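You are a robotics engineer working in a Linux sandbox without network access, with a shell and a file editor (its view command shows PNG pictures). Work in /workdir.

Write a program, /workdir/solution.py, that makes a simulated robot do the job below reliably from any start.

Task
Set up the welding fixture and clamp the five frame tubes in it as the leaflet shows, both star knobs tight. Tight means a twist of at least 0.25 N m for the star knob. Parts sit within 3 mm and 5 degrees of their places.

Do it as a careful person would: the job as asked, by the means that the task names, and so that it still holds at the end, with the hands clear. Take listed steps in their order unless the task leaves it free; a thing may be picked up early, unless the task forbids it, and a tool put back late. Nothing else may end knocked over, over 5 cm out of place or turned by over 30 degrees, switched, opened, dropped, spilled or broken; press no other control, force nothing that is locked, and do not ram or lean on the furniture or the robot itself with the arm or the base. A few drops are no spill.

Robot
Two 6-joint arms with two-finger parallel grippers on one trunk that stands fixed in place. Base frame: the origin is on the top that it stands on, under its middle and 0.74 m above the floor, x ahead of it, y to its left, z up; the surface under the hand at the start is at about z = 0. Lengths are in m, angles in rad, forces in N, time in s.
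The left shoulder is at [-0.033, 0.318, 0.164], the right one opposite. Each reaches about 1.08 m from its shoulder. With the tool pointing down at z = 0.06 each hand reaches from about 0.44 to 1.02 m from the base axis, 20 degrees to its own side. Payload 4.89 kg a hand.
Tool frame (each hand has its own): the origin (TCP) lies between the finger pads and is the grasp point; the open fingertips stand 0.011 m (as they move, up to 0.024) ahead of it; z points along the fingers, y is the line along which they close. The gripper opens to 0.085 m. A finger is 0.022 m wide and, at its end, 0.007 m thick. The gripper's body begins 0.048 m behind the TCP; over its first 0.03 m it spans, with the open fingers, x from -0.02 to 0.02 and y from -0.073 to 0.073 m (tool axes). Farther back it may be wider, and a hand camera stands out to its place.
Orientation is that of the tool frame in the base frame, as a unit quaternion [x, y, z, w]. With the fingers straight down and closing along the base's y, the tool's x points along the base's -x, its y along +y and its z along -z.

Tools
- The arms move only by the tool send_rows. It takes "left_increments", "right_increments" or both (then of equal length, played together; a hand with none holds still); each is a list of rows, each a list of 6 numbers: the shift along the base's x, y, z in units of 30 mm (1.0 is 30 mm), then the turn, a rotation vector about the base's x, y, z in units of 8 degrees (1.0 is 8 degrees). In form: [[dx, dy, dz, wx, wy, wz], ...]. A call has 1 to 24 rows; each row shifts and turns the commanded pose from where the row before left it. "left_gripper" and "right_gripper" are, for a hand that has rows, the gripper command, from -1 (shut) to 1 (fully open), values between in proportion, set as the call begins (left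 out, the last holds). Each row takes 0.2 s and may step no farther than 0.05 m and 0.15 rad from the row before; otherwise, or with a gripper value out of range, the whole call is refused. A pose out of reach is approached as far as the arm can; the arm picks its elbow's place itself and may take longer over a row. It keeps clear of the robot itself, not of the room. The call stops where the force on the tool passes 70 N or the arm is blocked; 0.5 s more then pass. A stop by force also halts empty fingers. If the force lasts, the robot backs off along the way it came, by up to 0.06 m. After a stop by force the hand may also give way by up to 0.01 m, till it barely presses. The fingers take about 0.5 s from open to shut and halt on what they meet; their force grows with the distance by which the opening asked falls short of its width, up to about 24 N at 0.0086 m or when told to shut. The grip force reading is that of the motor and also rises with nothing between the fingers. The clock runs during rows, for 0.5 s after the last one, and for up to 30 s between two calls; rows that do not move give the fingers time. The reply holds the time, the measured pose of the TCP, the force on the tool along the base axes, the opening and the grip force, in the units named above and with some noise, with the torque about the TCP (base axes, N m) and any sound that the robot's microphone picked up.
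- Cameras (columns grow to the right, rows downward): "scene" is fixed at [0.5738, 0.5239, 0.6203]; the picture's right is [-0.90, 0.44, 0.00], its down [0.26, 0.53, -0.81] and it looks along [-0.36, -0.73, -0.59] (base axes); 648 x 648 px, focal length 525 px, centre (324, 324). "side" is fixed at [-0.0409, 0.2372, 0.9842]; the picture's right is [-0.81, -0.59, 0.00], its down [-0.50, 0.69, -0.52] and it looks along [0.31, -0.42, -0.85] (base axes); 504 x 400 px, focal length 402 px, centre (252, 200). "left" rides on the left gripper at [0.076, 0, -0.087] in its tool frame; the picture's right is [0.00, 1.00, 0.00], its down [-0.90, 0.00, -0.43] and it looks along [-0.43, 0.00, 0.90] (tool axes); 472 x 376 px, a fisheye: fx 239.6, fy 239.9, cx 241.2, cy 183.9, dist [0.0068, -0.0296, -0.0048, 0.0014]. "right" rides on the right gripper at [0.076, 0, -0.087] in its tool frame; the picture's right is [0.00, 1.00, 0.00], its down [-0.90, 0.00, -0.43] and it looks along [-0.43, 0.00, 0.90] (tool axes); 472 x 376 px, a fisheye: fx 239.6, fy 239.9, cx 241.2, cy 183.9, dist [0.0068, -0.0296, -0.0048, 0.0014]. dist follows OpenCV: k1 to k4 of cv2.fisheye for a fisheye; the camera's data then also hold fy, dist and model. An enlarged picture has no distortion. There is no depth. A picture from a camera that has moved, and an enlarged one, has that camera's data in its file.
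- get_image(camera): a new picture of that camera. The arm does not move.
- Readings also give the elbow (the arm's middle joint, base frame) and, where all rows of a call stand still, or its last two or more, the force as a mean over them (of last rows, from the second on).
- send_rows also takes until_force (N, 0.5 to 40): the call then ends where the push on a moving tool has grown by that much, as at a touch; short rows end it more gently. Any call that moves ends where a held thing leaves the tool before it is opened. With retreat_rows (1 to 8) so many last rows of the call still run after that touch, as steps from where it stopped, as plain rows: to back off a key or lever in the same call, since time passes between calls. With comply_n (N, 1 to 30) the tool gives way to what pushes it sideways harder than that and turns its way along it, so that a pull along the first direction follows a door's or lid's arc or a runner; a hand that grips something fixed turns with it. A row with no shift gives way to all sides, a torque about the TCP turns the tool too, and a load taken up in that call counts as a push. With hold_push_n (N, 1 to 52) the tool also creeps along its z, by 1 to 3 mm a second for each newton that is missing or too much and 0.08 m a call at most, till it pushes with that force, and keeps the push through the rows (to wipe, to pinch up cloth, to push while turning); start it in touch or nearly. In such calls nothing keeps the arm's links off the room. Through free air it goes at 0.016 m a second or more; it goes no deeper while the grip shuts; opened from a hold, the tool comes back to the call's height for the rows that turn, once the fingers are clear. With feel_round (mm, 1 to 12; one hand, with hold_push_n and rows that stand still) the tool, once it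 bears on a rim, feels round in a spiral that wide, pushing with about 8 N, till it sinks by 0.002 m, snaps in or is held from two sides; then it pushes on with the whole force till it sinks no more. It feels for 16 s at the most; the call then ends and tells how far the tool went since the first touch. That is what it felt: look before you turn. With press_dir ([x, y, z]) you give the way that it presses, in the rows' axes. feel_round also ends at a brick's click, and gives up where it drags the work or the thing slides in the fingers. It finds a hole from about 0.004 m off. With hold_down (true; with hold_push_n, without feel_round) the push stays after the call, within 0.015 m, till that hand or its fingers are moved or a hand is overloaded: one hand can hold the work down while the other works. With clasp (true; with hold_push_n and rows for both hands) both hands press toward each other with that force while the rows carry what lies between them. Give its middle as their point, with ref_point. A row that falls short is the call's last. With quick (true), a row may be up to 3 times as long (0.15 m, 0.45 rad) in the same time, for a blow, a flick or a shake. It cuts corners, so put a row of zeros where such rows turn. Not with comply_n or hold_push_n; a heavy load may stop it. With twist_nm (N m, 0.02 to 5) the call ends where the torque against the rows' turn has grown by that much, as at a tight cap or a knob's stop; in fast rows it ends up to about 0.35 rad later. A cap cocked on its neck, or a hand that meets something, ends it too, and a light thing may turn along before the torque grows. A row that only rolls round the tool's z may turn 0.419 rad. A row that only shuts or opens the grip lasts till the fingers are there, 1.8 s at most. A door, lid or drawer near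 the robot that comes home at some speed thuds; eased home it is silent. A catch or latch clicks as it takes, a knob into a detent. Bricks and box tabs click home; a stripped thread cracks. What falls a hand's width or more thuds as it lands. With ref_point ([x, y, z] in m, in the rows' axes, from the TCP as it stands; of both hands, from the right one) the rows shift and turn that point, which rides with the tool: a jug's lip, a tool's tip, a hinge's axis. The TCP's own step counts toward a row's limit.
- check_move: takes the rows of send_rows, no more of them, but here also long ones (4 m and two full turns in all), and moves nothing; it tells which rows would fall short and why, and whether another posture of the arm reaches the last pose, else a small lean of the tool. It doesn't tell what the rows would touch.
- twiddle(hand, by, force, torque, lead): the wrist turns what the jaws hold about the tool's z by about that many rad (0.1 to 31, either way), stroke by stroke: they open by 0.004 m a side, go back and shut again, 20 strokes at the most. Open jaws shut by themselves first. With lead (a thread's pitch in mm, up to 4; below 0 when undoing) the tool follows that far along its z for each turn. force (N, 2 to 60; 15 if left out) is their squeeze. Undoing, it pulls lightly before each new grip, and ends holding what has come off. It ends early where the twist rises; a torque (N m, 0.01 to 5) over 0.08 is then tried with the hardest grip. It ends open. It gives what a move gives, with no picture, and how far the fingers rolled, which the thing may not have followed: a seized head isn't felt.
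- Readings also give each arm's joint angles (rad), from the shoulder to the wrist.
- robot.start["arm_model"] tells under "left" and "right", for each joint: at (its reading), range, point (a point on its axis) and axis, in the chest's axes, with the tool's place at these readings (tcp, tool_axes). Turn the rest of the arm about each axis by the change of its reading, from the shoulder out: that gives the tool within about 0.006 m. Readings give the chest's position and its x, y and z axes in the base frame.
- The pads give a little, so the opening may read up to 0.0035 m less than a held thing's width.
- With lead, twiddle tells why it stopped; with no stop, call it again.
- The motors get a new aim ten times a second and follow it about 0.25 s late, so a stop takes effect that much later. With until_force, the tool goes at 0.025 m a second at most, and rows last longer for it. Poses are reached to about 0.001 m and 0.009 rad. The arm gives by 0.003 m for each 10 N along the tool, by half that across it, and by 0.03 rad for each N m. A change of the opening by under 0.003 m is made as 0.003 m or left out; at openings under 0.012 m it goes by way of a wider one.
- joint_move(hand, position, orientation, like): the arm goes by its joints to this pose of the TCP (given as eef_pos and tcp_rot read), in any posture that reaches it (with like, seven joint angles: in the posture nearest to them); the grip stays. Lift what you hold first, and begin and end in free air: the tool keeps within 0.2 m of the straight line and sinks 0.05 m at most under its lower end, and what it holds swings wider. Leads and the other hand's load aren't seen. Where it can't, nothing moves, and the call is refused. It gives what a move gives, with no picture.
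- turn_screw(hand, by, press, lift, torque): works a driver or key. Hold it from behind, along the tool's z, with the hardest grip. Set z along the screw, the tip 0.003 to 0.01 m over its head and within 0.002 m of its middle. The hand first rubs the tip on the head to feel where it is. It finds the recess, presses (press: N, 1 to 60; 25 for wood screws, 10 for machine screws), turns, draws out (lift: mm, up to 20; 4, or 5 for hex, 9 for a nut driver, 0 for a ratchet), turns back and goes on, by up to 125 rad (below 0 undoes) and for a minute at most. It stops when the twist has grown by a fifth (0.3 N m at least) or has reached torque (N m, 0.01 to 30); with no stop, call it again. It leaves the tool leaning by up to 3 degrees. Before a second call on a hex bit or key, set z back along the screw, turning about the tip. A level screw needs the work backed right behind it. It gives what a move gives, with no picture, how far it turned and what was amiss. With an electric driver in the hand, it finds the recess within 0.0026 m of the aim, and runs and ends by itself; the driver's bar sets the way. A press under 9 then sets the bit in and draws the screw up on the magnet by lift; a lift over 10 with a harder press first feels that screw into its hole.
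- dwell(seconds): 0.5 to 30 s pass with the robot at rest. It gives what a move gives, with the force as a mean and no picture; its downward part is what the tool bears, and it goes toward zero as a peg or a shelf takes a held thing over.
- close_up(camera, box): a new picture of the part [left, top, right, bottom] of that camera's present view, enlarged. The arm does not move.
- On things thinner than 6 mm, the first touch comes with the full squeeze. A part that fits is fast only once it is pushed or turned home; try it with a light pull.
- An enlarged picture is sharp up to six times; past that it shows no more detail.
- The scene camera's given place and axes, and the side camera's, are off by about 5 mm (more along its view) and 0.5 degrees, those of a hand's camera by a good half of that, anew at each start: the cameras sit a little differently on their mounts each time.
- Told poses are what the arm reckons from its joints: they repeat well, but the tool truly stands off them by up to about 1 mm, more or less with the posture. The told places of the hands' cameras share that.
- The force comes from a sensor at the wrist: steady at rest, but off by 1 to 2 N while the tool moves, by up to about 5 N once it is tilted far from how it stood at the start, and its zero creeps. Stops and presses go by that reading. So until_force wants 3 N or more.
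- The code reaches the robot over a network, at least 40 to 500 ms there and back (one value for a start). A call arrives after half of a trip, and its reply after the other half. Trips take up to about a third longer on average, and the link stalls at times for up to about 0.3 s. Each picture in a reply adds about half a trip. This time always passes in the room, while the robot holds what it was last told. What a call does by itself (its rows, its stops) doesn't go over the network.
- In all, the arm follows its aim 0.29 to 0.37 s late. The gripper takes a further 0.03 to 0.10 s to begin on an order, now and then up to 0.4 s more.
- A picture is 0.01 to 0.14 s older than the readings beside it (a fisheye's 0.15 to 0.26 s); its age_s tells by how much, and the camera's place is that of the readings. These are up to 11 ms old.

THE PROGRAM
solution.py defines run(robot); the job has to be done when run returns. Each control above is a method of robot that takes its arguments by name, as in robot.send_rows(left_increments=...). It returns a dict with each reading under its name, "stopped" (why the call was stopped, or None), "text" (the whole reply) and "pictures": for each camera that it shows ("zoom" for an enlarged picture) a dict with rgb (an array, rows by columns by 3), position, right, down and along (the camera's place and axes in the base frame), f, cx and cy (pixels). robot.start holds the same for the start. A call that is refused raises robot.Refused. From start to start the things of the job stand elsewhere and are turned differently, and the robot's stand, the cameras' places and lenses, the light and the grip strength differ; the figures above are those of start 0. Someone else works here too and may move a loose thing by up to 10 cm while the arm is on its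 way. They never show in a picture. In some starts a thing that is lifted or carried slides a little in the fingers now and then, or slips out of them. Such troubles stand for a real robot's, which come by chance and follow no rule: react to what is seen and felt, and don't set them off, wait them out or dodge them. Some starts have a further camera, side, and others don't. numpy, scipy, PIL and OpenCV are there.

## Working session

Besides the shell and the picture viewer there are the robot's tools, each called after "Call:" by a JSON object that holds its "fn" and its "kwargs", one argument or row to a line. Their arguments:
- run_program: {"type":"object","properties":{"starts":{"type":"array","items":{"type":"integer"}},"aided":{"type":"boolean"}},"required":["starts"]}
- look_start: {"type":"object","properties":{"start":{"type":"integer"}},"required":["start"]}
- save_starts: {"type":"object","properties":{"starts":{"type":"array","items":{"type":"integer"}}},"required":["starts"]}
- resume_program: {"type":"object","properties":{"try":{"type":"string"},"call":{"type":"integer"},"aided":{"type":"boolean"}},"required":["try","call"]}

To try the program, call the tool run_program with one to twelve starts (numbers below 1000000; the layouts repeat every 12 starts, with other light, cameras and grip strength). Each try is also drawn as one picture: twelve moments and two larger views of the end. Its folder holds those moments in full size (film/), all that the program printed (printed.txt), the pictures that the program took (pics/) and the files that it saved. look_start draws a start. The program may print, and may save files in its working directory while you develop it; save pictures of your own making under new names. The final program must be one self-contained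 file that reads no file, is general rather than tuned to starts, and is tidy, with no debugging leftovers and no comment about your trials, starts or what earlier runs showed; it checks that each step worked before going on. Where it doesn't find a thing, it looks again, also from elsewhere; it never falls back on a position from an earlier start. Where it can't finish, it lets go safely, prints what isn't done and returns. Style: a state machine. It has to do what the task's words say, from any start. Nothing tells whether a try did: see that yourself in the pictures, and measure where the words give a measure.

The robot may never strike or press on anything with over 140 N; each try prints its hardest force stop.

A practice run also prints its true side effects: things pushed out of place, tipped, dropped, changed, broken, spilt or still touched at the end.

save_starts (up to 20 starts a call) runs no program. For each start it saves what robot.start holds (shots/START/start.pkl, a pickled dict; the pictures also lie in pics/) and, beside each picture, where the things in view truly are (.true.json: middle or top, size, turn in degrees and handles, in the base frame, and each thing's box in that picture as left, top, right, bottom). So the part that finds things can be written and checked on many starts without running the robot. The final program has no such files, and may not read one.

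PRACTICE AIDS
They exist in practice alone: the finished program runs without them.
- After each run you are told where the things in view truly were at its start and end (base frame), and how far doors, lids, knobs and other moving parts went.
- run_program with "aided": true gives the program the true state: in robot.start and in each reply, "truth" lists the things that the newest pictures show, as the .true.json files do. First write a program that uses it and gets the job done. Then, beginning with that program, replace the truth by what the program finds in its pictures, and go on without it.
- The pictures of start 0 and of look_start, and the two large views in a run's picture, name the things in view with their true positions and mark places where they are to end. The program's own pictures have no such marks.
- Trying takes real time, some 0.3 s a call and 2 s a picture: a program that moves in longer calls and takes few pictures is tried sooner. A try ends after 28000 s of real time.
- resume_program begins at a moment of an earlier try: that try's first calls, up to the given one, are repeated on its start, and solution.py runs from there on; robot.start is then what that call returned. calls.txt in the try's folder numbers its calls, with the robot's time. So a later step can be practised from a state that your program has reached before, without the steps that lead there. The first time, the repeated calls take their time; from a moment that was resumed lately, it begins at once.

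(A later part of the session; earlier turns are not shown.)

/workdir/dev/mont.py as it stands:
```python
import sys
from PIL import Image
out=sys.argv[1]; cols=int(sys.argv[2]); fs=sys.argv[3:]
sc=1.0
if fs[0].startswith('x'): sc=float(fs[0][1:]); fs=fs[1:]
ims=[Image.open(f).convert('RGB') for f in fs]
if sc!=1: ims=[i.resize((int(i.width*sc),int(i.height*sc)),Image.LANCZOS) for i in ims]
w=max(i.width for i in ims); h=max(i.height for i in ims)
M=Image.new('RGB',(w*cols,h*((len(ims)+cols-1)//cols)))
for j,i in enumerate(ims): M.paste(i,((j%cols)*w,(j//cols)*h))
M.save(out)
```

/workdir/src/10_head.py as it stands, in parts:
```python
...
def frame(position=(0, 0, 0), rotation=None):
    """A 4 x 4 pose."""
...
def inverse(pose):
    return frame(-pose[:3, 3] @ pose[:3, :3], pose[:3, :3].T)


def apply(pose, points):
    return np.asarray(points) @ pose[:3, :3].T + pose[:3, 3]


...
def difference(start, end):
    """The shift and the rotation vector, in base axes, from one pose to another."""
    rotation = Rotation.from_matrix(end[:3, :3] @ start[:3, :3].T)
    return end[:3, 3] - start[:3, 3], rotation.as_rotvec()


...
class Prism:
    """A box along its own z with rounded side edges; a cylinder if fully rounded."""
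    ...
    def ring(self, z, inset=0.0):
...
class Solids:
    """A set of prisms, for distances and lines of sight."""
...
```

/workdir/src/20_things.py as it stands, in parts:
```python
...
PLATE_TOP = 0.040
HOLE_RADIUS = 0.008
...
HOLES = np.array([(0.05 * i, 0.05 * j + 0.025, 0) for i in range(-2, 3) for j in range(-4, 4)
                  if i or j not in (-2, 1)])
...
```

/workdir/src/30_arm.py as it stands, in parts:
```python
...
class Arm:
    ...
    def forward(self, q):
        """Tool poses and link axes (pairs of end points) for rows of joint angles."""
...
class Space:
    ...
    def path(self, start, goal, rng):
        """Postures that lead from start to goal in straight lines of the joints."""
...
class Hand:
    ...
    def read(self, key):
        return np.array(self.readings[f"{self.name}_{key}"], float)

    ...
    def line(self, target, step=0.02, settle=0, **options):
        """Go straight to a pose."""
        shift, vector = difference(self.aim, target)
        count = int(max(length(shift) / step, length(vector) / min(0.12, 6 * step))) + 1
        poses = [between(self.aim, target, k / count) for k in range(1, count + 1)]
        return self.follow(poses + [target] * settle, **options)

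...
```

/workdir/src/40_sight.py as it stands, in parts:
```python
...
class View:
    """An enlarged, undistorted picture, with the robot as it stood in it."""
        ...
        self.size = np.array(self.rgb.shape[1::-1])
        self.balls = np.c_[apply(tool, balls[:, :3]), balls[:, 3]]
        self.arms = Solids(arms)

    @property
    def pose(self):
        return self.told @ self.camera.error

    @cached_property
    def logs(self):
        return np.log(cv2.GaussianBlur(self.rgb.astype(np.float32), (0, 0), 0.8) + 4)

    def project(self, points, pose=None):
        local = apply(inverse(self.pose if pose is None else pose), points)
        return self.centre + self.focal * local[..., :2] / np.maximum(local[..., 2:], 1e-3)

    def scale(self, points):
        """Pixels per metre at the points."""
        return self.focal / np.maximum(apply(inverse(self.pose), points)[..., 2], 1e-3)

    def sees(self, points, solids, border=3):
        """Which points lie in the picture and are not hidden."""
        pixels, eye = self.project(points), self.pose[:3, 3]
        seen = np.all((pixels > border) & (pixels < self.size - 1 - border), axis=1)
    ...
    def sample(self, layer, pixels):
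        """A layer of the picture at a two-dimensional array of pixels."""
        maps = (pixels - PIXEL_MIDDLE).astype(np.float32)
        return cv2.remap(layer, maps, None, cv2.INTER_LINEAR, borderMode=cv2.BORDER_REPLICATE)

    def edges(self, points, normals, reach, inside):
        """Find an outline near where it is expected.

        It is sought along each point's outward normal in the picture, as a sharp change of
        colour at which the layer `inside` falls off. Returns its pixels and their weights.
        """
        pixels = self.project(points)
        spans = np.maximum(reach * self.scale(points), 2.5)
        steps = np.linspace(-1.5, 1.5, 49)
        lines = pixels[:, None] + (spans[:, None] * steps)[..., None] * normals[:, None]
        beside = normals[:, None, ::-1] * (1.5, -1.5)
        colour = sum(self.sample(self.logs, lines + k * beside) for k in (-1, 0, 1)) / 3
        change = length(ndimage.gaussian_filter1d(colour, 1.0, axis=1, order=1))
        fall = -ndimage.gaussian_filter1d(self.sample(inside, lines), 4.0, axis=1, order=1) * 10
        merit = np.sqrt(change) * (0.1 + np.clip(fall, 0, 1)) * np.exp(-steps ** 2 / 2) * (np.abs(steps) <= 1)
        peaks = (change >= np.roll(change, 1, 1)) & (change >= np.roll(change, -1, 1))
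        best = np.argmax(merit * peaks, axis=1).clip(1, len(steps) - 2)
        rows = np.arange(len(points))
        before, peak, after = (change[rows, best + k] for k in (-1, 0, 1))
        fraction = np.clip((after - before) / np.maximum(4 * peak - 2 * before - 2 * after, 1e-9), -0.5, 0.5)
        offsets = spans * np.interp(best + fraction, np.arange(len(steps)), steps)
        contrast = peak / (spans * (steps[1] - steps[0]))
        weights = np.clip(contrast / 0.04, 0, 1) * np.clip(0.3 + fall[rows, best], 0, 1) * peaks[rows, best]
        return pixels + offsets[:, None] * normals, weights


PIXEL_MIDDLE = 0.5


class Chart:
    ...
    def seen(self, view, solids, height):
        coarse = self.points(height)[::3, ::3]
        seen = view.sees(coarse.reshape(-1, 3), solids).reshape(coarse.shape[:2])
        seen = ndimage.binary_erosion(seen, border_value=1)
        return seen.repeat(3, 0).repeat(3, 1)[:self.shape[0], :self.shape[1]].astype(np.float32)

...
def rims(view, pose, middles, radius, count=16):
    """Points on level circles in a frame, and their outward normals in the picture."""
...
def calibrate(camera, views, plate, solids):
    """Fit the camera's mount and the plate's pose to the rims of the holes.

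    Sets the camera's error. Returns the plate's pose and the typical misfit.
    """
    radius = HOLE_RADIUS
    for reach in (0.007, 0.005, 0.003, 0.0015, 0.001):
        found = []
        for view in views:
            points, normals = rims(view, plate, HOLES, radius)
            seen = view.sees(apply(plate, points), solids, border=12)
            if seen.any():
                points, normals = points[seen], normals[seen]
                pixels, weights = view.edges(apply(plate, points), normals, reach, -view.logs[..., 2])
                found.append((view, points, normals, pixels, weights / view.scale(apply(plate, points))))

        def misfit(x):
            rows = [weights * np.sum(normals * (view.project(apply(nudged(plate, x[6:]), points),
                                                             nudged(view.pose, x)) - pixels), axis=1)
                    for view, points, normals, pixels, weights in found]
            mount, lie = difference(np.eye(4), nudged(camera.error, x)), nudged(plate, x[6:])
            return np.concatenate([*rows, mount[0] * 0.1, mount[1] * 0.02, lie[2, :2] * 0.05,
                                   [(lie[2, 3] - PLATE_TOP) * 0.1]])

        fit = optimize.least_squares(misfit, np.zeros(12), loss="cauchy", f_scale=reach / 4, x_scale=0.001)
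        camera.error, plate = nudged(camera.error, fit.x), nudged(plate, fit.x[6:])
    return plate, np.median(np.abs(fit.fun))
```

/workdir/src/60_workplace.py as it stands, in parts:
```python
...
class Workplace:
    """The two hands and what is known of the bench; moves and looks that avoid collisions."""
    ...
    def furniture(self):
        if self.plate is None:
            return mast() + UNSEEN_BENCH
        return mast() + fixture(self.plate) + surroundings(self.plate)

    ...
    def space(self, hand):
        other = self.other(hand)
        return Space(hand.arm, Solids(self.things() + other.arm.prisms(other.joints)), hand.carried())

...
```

View /workdir/runs/010_start4/film.png

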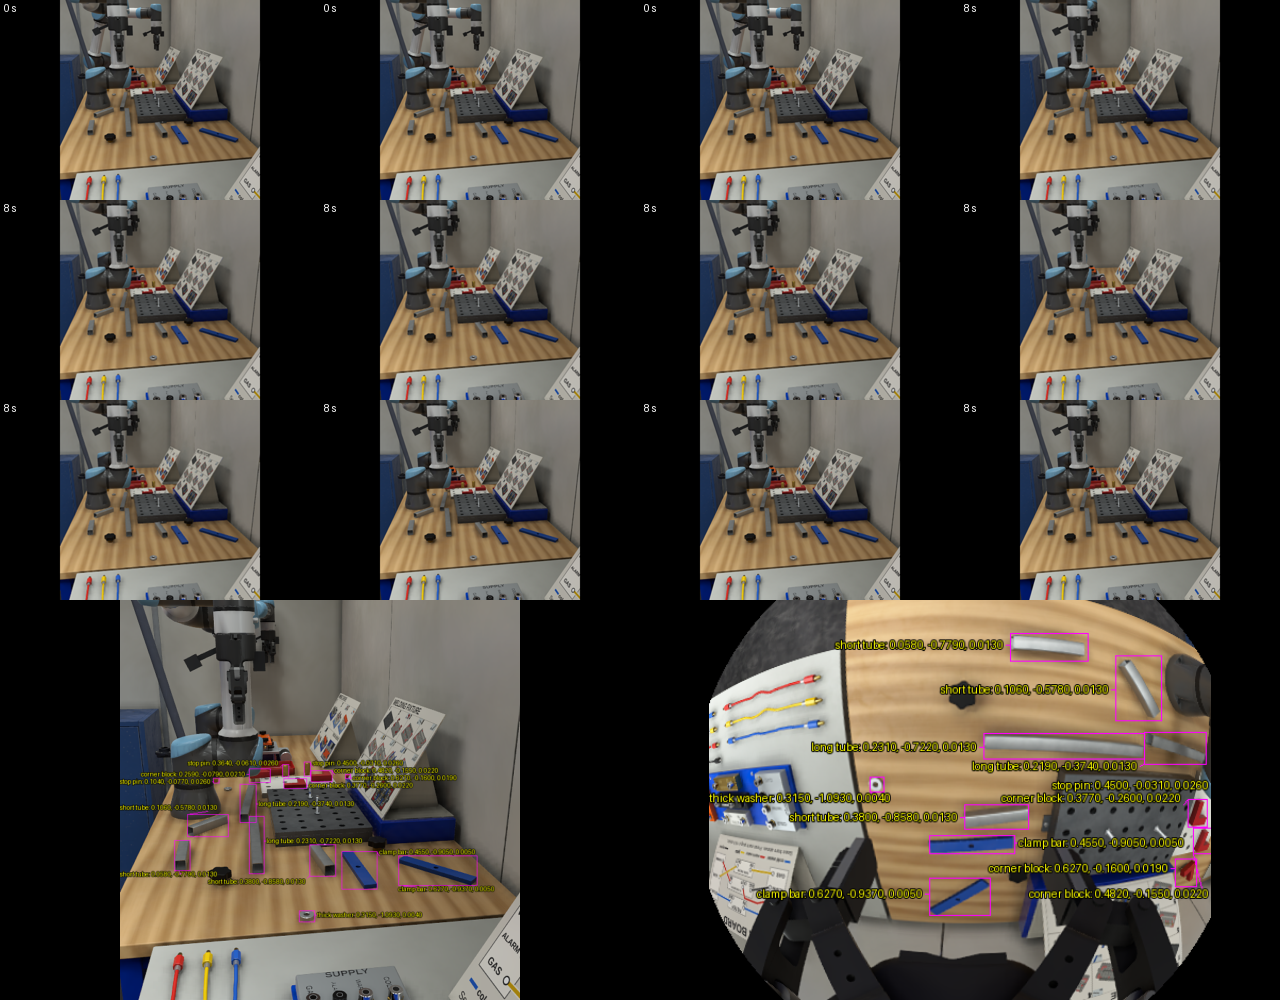

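```bash
cd /workdir && cat runs/010_start4/calls.txt; ls runs/010_start4 runs/010_start4/film; head -30 runs/010_start3/calls.txt
```

```text
1 5.0 s send_rows
2 7.7 s send_rows
runs/010_start4:
calls.txt
film
film.png
pics
printed.txt
solution.py
survey.pkl

runs/010_start4/film:
00_0s.png
01_0s.png
02_0s.png
03_8s.png
04_8s.png
05_8s.png
06_8s.png
07_8s.png
08_8s.png
09_8s.png
10_8s.png
11_8s.png
1 4.4 s send_rows
2 8.4 s send_rows
3 9.7 s send_rows
4 10.0 s close_up
5 13.9 s send_rows
6 15.1 s send_rows
7 15.5 s close_up
8 19.0 s send_rows
9 20.2 s send_rows
10 20.6 s close_up
11 23.0 s send_rows
12 24.2 s send_rows
13 24.7 s close_up
14 29.1 s send_rows
15 30.3 s send_rows
16 30.6 s close_up
17 36.7 s send_rows
18 38.5 s send_rows
19 39.6 s send_rows
20 40.0 s close_up
21 46.0 s send_rows
22 49.1 s send_rows
23 50.3 s send_rows
24 50.8 s close_up
25 58.3 s send_rows
26 61.0 s send_rows
27 66.8 s send_rows
28 69.2 s send_rows
29 70.4 s send_rows
30 70.8 s close_up
```

```bash
cd /workdir && python dev/mont.py v/a.png 3 runs/010_start4/film/00_0s.png runs/010_start4/film/11_8s.png shots/4/pics/000_side.png
cat > /tmp/a.py <<'E'
import pickle
exec(''.join(open(f).read() for f in sorted(__import__('glob').glob('src/*.py'))))
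np.set_printoptions(precision=3,suppress=True,linewidth=200)
d=pickle.load(open('shots/4/start.pkl','rb'))
class R: start=d
w=Workplace(R); h=w.hands[1]
way=w.space(h).path(h.joints,h.parking,w.rng); print(h.joints,way)
q=h.joints
for g in way:
    print(h.arm.forward(np.linspace(q,g,12))[0][:,:3,3]); q=g
E
python /tmp/a.py
```

```text
[0.693 0.354 1.253 1.607 1.571 0.695] [array([-0.49 ,  0.016,  1.305,  1.321,  1.571, -0.461]), array([-1.35 ,  0.   ,  1.45 ,  1.45 ,  1.571, -1.   ])]
[[ 0.466 -0.091  0.307]
 [ 0.509 -0.038  0.321]
 [ 0.544  0.018  0.335]
 [ 0.572  0.077  0.349]
 [ 0.593  0.138  0.362]
 [ 0.607  0.199  0.375]
 [ 0.614  0.26   0.388]
 [ 0.614  0.319  0.4  ]
 [ 0.607  0.377  0.412]
 [ 0.594  0.432  0.423]
 [ 0.576  0.483  0.433]
 [ 0.552  0.531  0.444]]
[[0.552 0.531 0.444]
 [0.543 0.569 0.439]
 [0.53  0.607 0.435]
 [0.514 0.643 0.43 ]
 [0.496 0.678 0.426]
 [0.474 0.712 0.421]
 [0.45  0.743 0.417]
 [0.424 0.773 0.412]
 [0.395 0.8   0.408]
 [0.365 0.825 0.403]
 [0.332 0.848 0.399]
 [0.298 0.868 0.394]]
```

View /workdir/v/a.png

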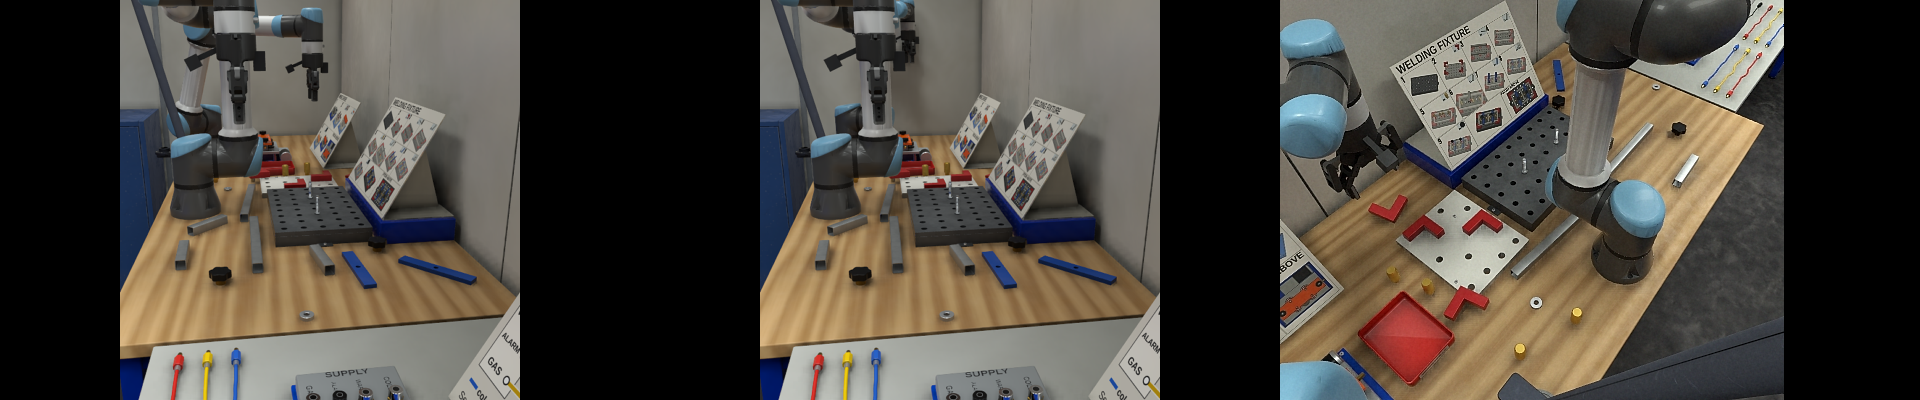

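```bash
cd /workdir && cat > dev/lib.py <<'E'
import pickle,glob,json,sys,time
exec(''.join(open(f).read() for f in sorted(glob.glob('/workdir/src/*.py'))))
np.set_printoptions(precision=4,suppress=True,linewidth=200)
YC=[-.34,-.44,-.09,-.04,-.54,-.14,-.44,-.54,-.44,-.54,-.44,-.04]
def start(s): return pickle.load(open(f'/workdir/shots/{s}/start.pkl','rb'))
def workplace(s):
    class R: start=globals()['start'](s%12)
    w=Workplace(R); w.plate=frame((.405,YC[s%12],.04)); return w
class NoCam: error=np.eye(4); name='fixed'
def fixed_view(p): return View(p,NoCam,np.eye(4),np.zeros((1,4)),[])
def draw_prisms(im,view,prisms,col=(0,255,0),sc=1):
    for p in prisms:
        a,b=p.ring(-p.half[2]),p.ring(p.half[2])
        segs=[(a[i-1],a[i]) for i in range(len(a))]+[(b[i-1],b[i]) for i in range(len(a))]+[(a[i],b[i]) for i in range(0,len(a),max(1,len(a)//4))]
        for u,v in segs:
            P=np.linspace(u,v,12); ok=apply(inverse(view.pose),P)[:,2]>0.03
            if ok.sum()>1:
                uv=view.project(P[ok])*sc-0.5
                cv2.polylines(im,[np.int32(np.clip(uv,-1e4,1e4)*16)],False,col,1,cv2.LINE_AA,4)
def save(path,ims,cols):
    h=max(i.shape[0] for i in ims); w=max(i.shape[1] for i in ims)
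    M=np.zeros((h*((len(ims)+cols-1)//cols),w*cols,3),np.uint8)
    for j,i in enumerate(ims):
        if i.ndim==2: i=np.dstack([i]*3)
        M[(j//cols)*h:(j//cols)*h+i.shape[0],(j%cols)*w:(j%cols)*w+i.shape[1]]=np.clip(i,0,255)
    cv2.imwrite(path,M[:,:,::-1])
def undump(d,cams):
    R=d['told']
    p=dict(rgb=d['rgb'],position=R[:3,3],right=R[:3,0],down=R[:3,1],along=R[:3,2],f=d['f'],cx=d['c'][0],cy=d['c'][1])
    v=View(p,cams[d['name']],d['tool'],np.zeros((1,4)),[Prism(*a) for a in d['arms']]); v.balls=d['balls']; return v
def load_survey(path):
    s=int(path.rstrip('/').split('start')[1]); D=pickle.load(open(path+'/survey.pkl','rb')); w=workplace(s)
    cams={h.name:h.camera for h in w.hands}
    for n,c in cams.items(): c.error=D['error'][n]
    w.plate=D['plate']
    return w,{k:[undump(d,cams) for d in v] for k,v in D['cal'].items()},[undump(d,cams) for d in D['survey']],[undump(d,cams) for d in D['search']]
E
cat > /tmp/a.py <<'E'
exec(open('dev/lib.py').read())
ims=[]
for s in (4,2,3,0,5,7):
    w=workplace(s); v=fixed_view(start(s)['pictures']['scene']); im=v.rgb.copy()
    draw_prisms(im,v,[p for p in w.furniture() if p.half[1]<1])
    for y in (1.2,1.3,1.4,1.5,1.6): 
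        uv=v.project(apply(w.plate,[(-.455,y,-.04),(.34,y,-.04)])); 
        if s in(4,2,3,7): cv2.line(im,tuple(np.int32(uv[0])),tuple(np.int32(uv[1])),(255,0,255),1)
    ims.append(im)
save('v/a.png',ims,3)
E
python /tmp/a.py
```

```text
(no output)
```

View /workdir/v/a.png

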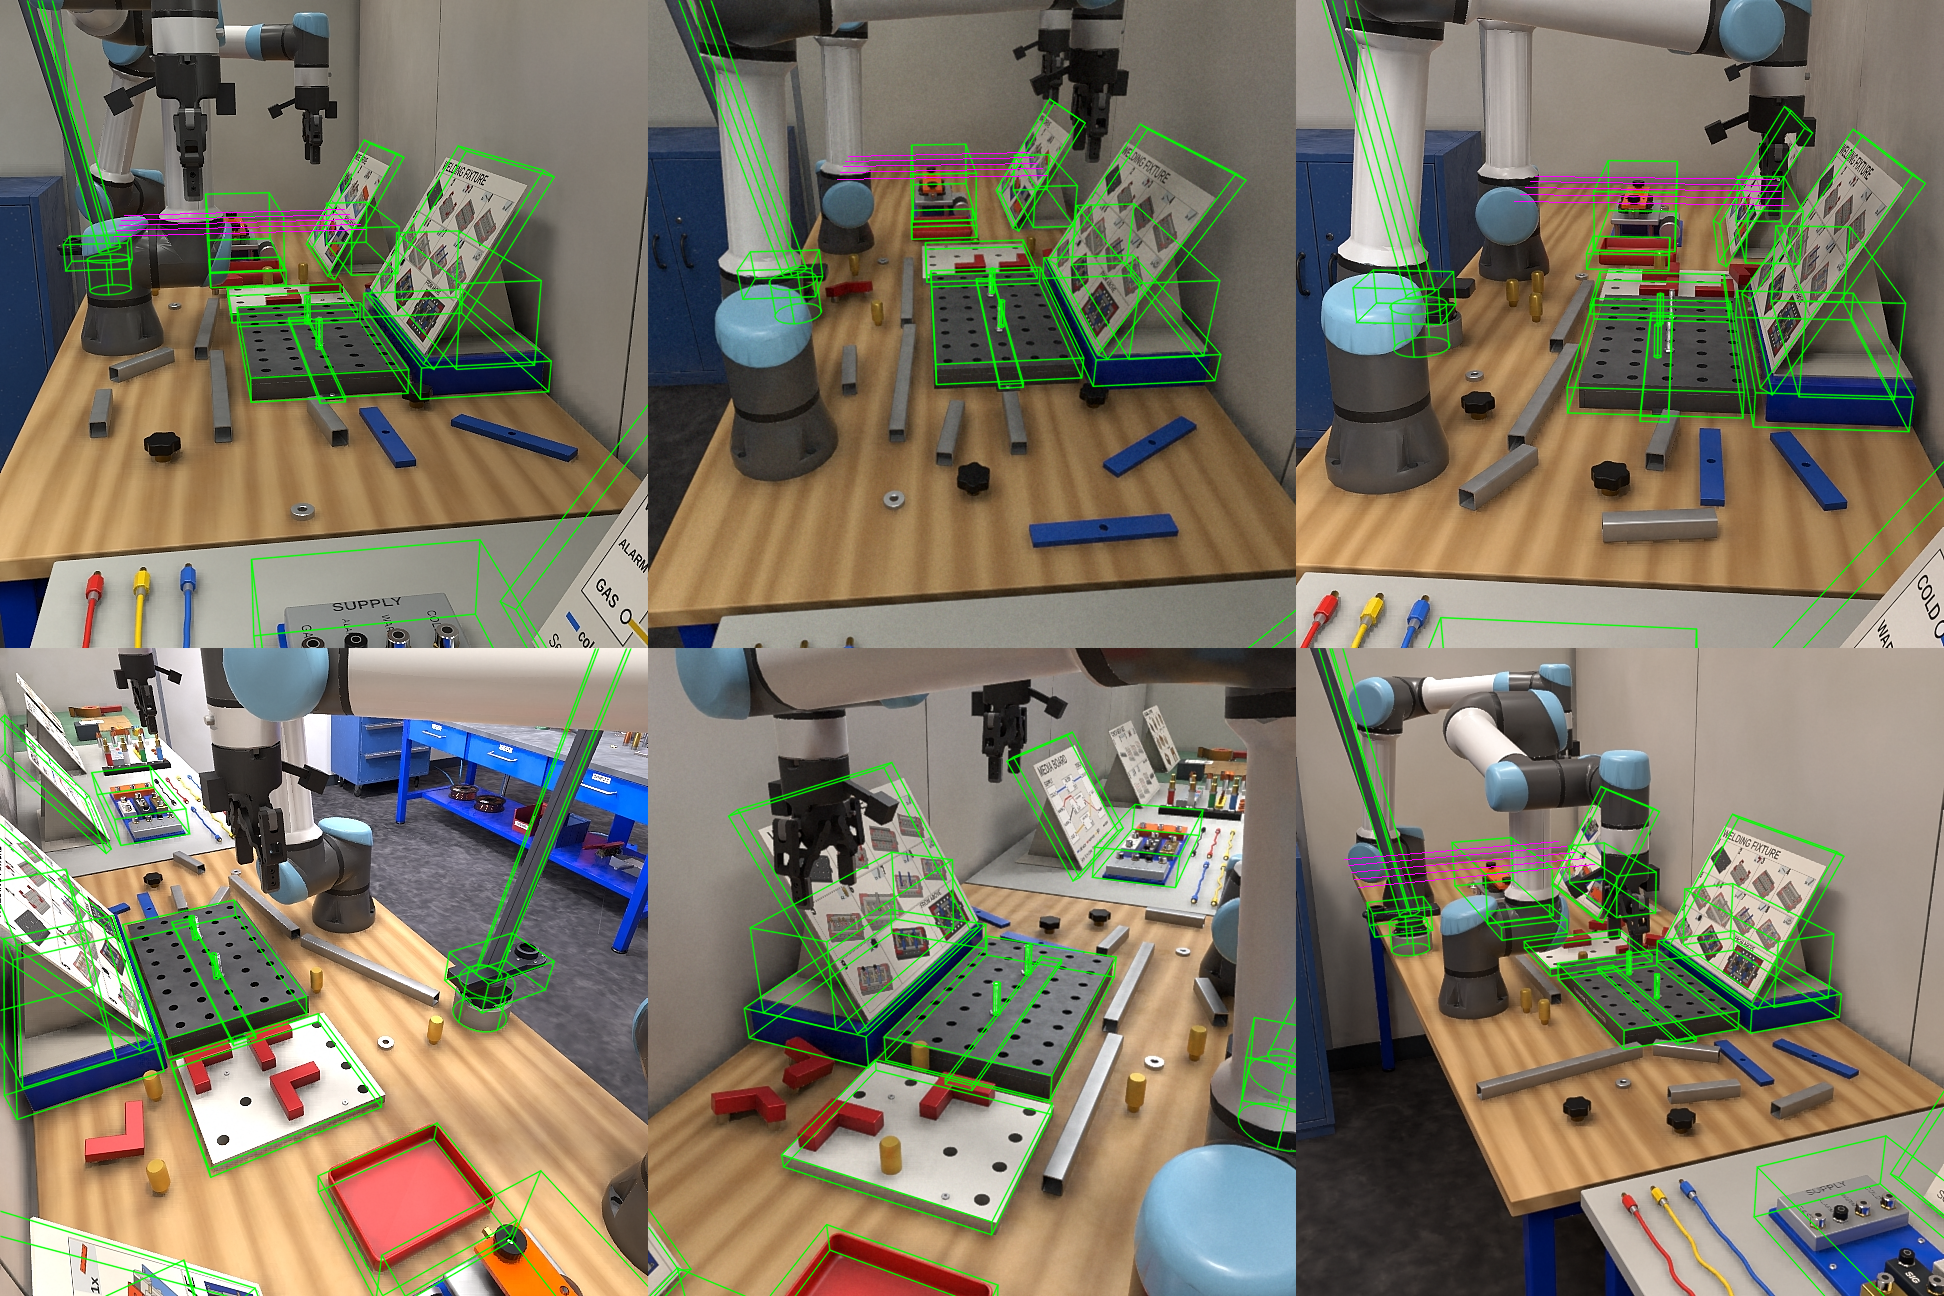

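```bash
cd /workdir && cat > /tmp/a.py <<'E'
exec(open('dev/lib.py').read())
w,cal,sur,sea=load_survey('runs/010_start3')
ims=[]
for n in cal:
  for v in cal[n][:4]:
    im=cv2.resize(v.rgb,None,fx=1,fy=1)
    pts,nor=rims(v,w.plate,HOLES,HOLE_RADIUS)
    P=apply(w.plate,pts); seen=v.sees(P,Solids(w.furniture()),12)
    px,wt=v.edges(P[seen],nor[seen],0.002,-v.logs[...,2])
    for a,b,c in zip(v.project(P[seen]),px,wt):
        im[int(a[1]),int(a[0])]=(0,255,0); im[int(b[1]),int(b[0])]=(255,0,0)
    ims.append(im); print(seen.sum(),wt.mean(),nor[:2],v.project(P[:2])-v.project(P[:16].mean(0)))
save('v/a.png',ims,4)
E
python /tmp/a.py
```

```text
608 0.9844875472940897 [[0.0024 1.    ]
 [0.4633 0.8862]] [[1.5908 9.1395]
 [4.4798 8.4425]]
608 0.9827080082736517 [[0.002  1.    ]
 [0.5266 0.8501]] [[ 3.9867 10.8313]
 [ 7.033  10.0156]]
525 0.9830192053885687 [[-0.9835 -0.1809]
 [-0.9962  0.087 ]] [[-14.9427   0.0303]
 [-15.4154   8.7215]]
525 0.9631224006940293 [[ 0.9809 -0.1943]
 [ 0.7924 -0.61  ]] [[ 7.1215 -0.0209]
 [ 6.184  -2.0024]]
608 0.7063468755917268 [[-0.0027  1.    ]
 [ 0.4556  0.8902]] [[1.4199 9.0202]
 [4.289  8.3472]]
608 0.7367353122473609 [[0.0055 1.    ]
 [0.5299 0.8481]] [[ 3.8565 10.775 ]
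 [ 6.8748  9.9518]]
525 0.8564738314087337 [[-0.9808 -0.195 ]
 [-0.9974  0.0723]] [[-14.962    0.027 ]
 [-15.5643   8.7255]]
525 0.6222882870794181 [[ 0.9834 -0.1816]
 [ 0.7994 -0.6007]] [[ 7.056   0.0374]
 [ 6.1526 -1.9356]]
```

View /workdir/v/a.png

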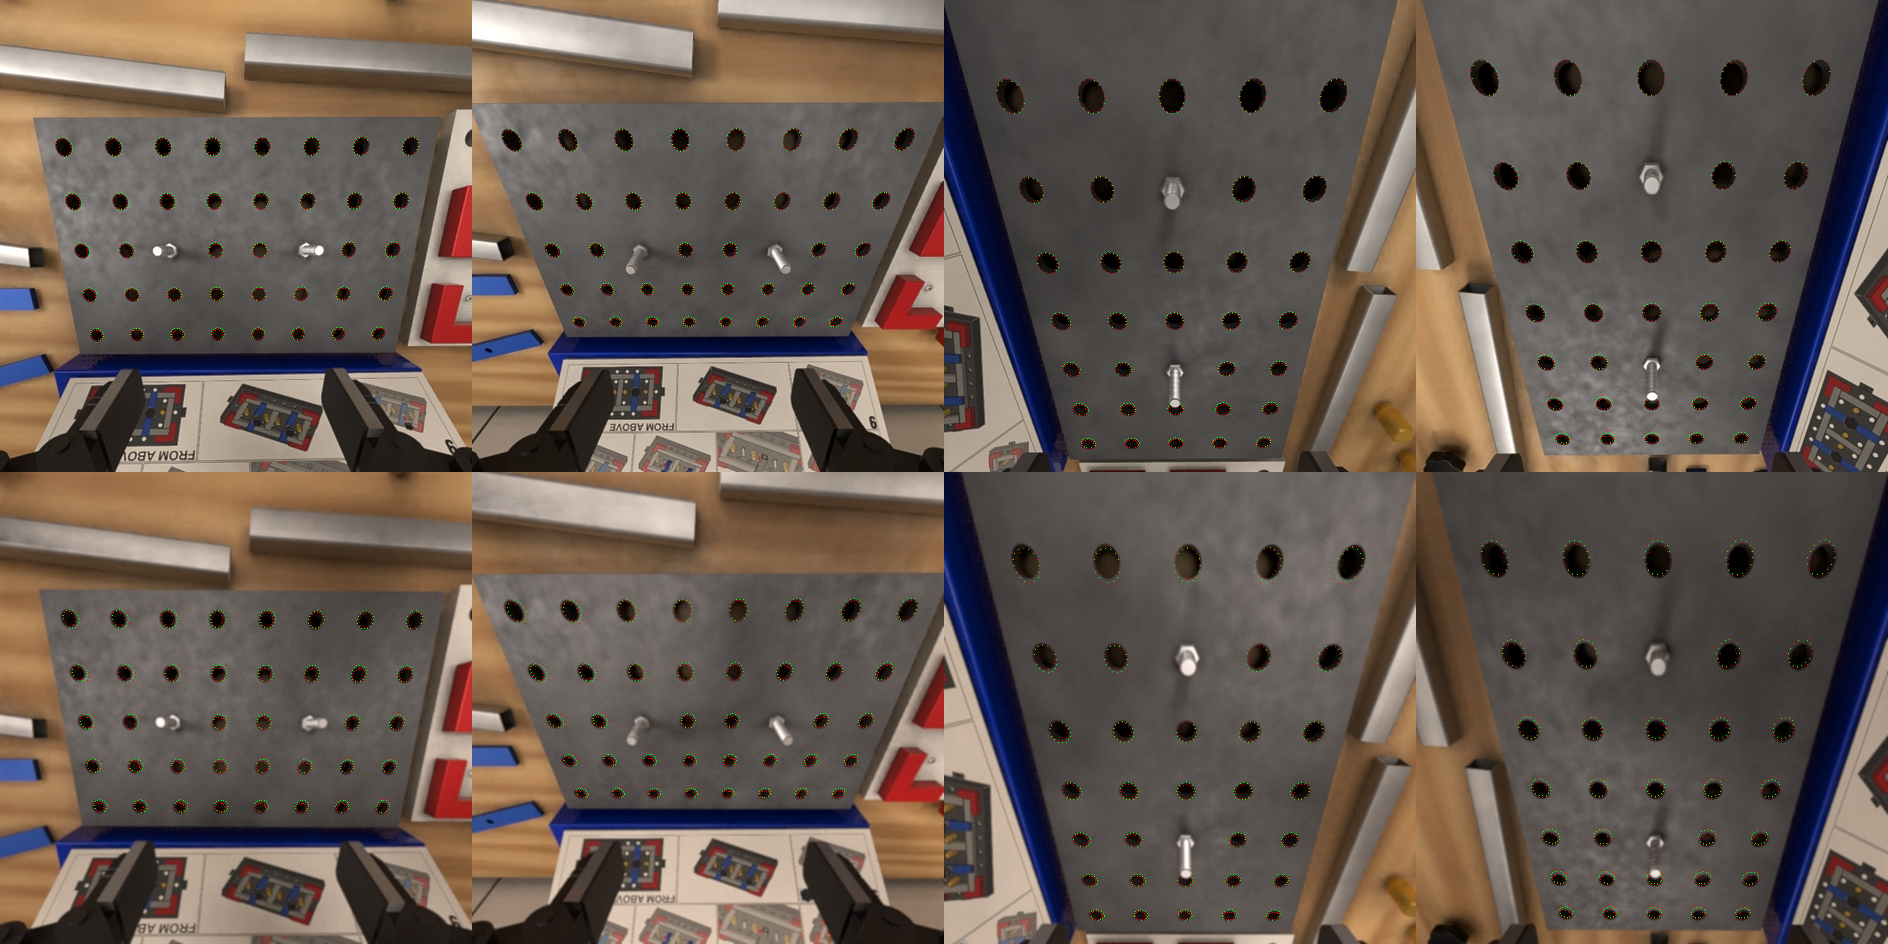

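```bash
cd /workdir && python - <<'E'
p='src/40_sight.py'; s=open(p).read()
s=s.replace('''    @cached_property
    def logs(self):
        return np.log(cv2.GaussianBlur(self.rgb.astype(np.float32), (0, 0), 0.8) + 4)
''','''    @cached_property
    def smooth(self):
        return cv2.GaussianBlur(self.rgb.astype(np.float32), (0, 0), 0.8) + 4

    @cached_property
    def logs(self):
        return np.log(self.smooth)
''')
s=s.replace("colour = sum(self.sample(self.logs, lines","colour = sum(self.sample(self.smooth, lines")
s=s.replace("contrast = peak / (spans * (steps[1] - steps[0]))","contrast = peak / (spans * (steps[1] - steps[0])) / (colour[rows, best].mean(1) + 10)")
open(p,'w').write(s)
E
cat > /tmp/a.py <<'E'
exec(open('dev/lib.py').read())
for PIXEL_MIDDLE in (0.5,0):
  w,cal,sur,sea=load_survey('runs/010_start3')
  for h in w.hands:
    h.camera.error=np.eye(4); t=time.time()
    pl,mis=calibrate(h.camera,cal[h.name],frame((.403,-.044,.04)),Solids(w.furniture()))
    print(np.r_[difference(np.eye(4),h.camera.error)],np.r_[difference(np.eye(4),pl)],mis,time.time()-t)
    for v in cal[h.name]:
        pts,nor=rims(v,pl,HOLES,HOLE_RADIUS)
        P=apply(pl,pts); seen=v.sees(P,Solids(w.furniture()),12); P=P[seen]; nor=nor[seen]
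        px,wt=v.edges(P,nor,0.001,-v.logs[...,2])
        e=np.sum((px-v.project(P))*nor,1)/v.scale(P)*1000
        c=np.linalg.lstsq(np.c_[nor,np.ones(len(e))],e,rcond=None)[0]
        print('   ',c,np.median(np.abs(e-np.c_[nor,np.ones(len(e))]@c)).round(3),wt.mean().round(2))
E
python /tmp/a.py
```

```text
[ 0.0015 -0.0008  0.0008 -0.0043  0.0018  0.0047] [ 0.405  -0.0397  0.0391 -0.0013  0.0004  0.0005] 0.00022208528269642057 0.4338653087615967
    [-0.0921  0.1119 -0.2877] 0.114 0.98
    [ 0.2316 -0.0319 -0.2938] 0.156 0.98
    [-0.0572  0.0762 -0.1623] 0.117 0.97
    [-0.0369  0.0982 -0.1573] 0.133 0.98
    [ 0.1562 -0.0906 -0.2861] 0.146 0.98
[-0.0028 -0.0001  0.0006 -0.0002 -0.0045 -0.0018] [ 0.4051 -0.0409  0.038  -0.0006  0.0009 -0.0031] 0.0005017237837819517 0.6430635452270508
    [ 0.1021 -0.0372 -0.6854] 0.289 0.94
    [ 0.2069  0.2226 -0.6809] 0.332 0.93
    [ 0.1581  0.2793 -0.4323] 0.237 0.9
    [ 0.0618  0.4298 -0.5084] 0.244 0.97
    [ 0.3141  0.168  -0.7262] 0.39 0.94
[ 0.0015 -0.0003  0.0004 -0.0051  0.0038  0.0032] [ 0.405  -0.0397  0.0394 -0.0013  0.0004  0.0027] 0.0002254158905252406 0.4196593761444092
    [-0.1747  0.1041 -0.2707] 0.117 0.98
    [ 0.1198 -0.1661 -0.2992] 0.153 0.98
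    [-0.0771  0.08   -0.1668] 0.111 0.97
    [-0.0332  0.0993 -0.1621] 0.146 0.98
    [ 0.044  -0.1101 -0.2863] 0.147 0.98
[-0.0027  0.0001  0.0002 -0.0016 -0.0035 -0.0021] [ 0.4051 -0.0409  0.0382 -0.0008  0.0004 -0.0023] 0.0004937381159497787 0.6899023056030273
    [-0.0702 -0.0913 -0.6829] 0.302 0.94
    [ 0.0668  0.1148 -0.6922] 0.327 0.93
    [ 0.0779  0.2716 -0.4287] 0.275 0.9
    [ 0.077   0.4589 -0.5038] 0.258 0.97
    [ 0.2064  0.0641 -0.723 ] 0.363 0.94
```

```bash
cd /workdir && python - <<'E'
p='src/40_sight.py'; s=open(p).read()
s=s.replace('''    @cached_property
    def smooth(self):
        return cv2.GaussianBlur(self.rgb.astype(np.float32), (0, 0), 0.8) + 4

    @cached_property
    def logs(self):
        return np.log(self.smooth)
''','''    @cached_property
    def light(self):
        """The picture in linear light, where a blurred edge stays in its place."""
        return cv2.GaussianBlur((self.rgb.astype(np.float32) / 255) ** GAMMA, (0, 0), 0.7)

    @cached_property
    def logs(self):
        return np.log(cv2.GaussianBlur(self.rgb.astype(np.float32), (0, 0), 0.8) + 4)
''')
s=s.replace("colour = sum(self.sample(self.smooth, lines","colour = sum(self.sample(self.light, lines")
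s=s.replace("(colour[rows, best].mean(1) + 10)","(colour[rows, best].mean(1) + 0.005)")
s=s.replace("np.clip(contrast / 0.04, 0, 1)","np.clip(contrast / 0.08, 0, 1)")
s=s.replace("PIXEL_MIDDLE = 0.5","PIXEL_MIDDLE = 0.5\nGAMMA = 2.2")
s=s.replace('''            return np.concatenate([*rows, mount[0] * 0.1, mount[1] * 0.02, lie[2, :2] * 0.05,
                                   [(lie[2, 3] - PLATE_TOP) * 0.1]])

        fit = optimize.least_squares(misfit, np.zeros(12), loss="cauchy", f_scale=reach / 4, x_scale=0.001)
''','''            return 1000 * np.concatenate([*rows, mount[0] * 0.1, mount[1] * 0.02, lie[2, :2] * 0.05,
                                          [(lie[2, 3] - PLATE_TOP) * 0.1]])

        fit = optimize.least_squares(misfit, np.zeros(12), loss="soft_l1", f_scale=250 * reach, x_scale=0.001)
''').replace("return plate, np.median(np.abs(fit.fun))","return plate, np.median(np.abs(fit.fun)) / 1000")
open(p,'w').write(s)
E
sed -i 's/for PIXEL_MIDDLE in (0.5,0):/for PIXEL_MIDDLE,GAMMA in ((0.5,2.2),(0,2.2),(0.5,1.0),(0.5,3)):/' /tmp/a.py; python /tmp/a.py
```

```text
[ 0.0011 -0.0004  0.001  -0.0031  0.0037  0.0018] [ 0.405  -0.0398  0.0391 -0.0018  0.0006  0.0041] 0.00012610069906315716 0.3871917724609375
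    [-0.0581  0.0715  0.0458] 0.1 0.97
    [ 0.1793 -0.0666  0.0069] 0.123 0.96
    [-0.1265  0.0732  0.0674] 0.106 0.96
    [-0.1358  0.0222  0.1074] 0.087 0.97
    [ 0.1194 -0.07    0.0431] 0.104 0.96
[-0.0037  0.0006  0.001   0.0021 -0.0022 -0.0016] [ 0.405  -0.041   0.0387 -0.0009  0.0007 -0.0008] 0.00011634201920713425 0.3988795280456543
    [ 0.005  -0.0484 -0.0646] 0.132 0.86
    [ 0.0794 -0.009  -0.1082] 0.16 0.85
    [-0.1429 -0.0102  0.0081] 0.123 0.82
    [-0.0844  0.0255  0.0173] 0.131 0.9
    [ 0.1002  0.0269 -0.1003] 0.14 0.87
[ 0.0013  0.0001  0.0007 -0.0035  0.0048  0.0012] [ 0.405  -0.0398  0.0393 -0.0017  0.001   0.0048] 0.00013259584709141286 0.3589291572570801
    [-0.0914  0.0903  0.0408] 0.109 0.97
    [ 0.1659 -0.1518  0.0011] 0.122 0.96
    [-0.0584  0.1212  0.0677] 0.103 0.96
    [-0.0451  0.0663  0.1042] 0.087 0.97
    [ 0.0504 -0.0926  0.0418] 0.111 0.96
[-0.0034  0.001   0.0006  0.0013 -0.0013 -0.0021] [ 0.405  -0.041   0.039  -0.0011  0.0008 -0.0003] 0.00011497849749590703 0.38017940521240234
    [-0.0054 -0.0248 -0.0667] 0.125 0.86
    [ 0.0502 -0.1072 -0.1084] 0.161 0.85
    [-0.0852  0.0365  0.0035] 0.114 0.83
    [0.0152 0.046  0.0104] 0.119 0.9
    [ 0.0255 -0.006  -0.0892] 0.125 0.87
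[ 0.0013 -0.0006  0.0009 -0.0038  0.0027  0.0033] [ 0.405  -0.0397  0.0391 -0.0015  0.0005  0.0023] 0.00021981178167428258 0.3492708206176758
    [-0.1002  0.0817 -0.2621] 0.11 0.98
    [ 0.2038 -0.0491 -0.2758] 0.15 0.98
    [-0.1039  0.0582 -0.1471] 0.118 0.97
    [-0.1116  0.0581 -0.1407] 0.137 0.98
    [ 0.1411 -0.1028 -0.2672] 0.131 0.98
[-0.0035 -0.      0.0007  0.0001 -0.0034 -0.0001] [ 0.4051 -0.0409  0.0385  0.0001  0.0007 -0.0028] 0.0005354714298871299 0.3900432586669922
    [-0.0671 -0.0923 -0.656 ] 0.178 0.94
    [ 0.0437  0.0094 -0.6829] 0.238 0.92
    [-0.0362 -0.0075 -0.4318] 0.189 0.9
    [-0.0854  0.2172 -0.4908] 0.195 0.97
    [ 0.219   0.079  -0.7016] 0.248 0.94
[ 0.0011 -0.0004  0.0011 -0.0029  0.0036  0.0022] [ 0.405  -0.0398  0.0391 -0.0018  0.0008  0.0038] 0.0001651823614583253 0.37397074699401855
    [-0.0601  0.071   0.1463] 0.085 0.96
    [ 0.1911 -0.0593  0.1093] 0.11 0.96
    [-0.1335  0.0687  0.1448] 0.103 0.95
    [-0.127   0.0301  0.181 ] 0.079 0.97
    [ 0.1129 -0.0627  0.1441] 0.103 0.96
[-0.0037  0.0006  0.0011  0.0022 -0.0023 -0.0013] [ 0.405  -0.041   0.0386 -0.001   0.0011 -0.0009] 0.00016013954265938561 0.4142177104949951
    [ 0.0328 -0.0322  0.1575] 0.132 0.81
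    [ 0.0798 -0.0033  0.1401] 0.133 0.79
    [-0.1586 -0.0006  0.1805] 0.103 0.77
    [-0.0684  0.0115  0.1943] 0.102 0.83
    [0.0603 0.0403 0.1486] 0.111 0.81
```

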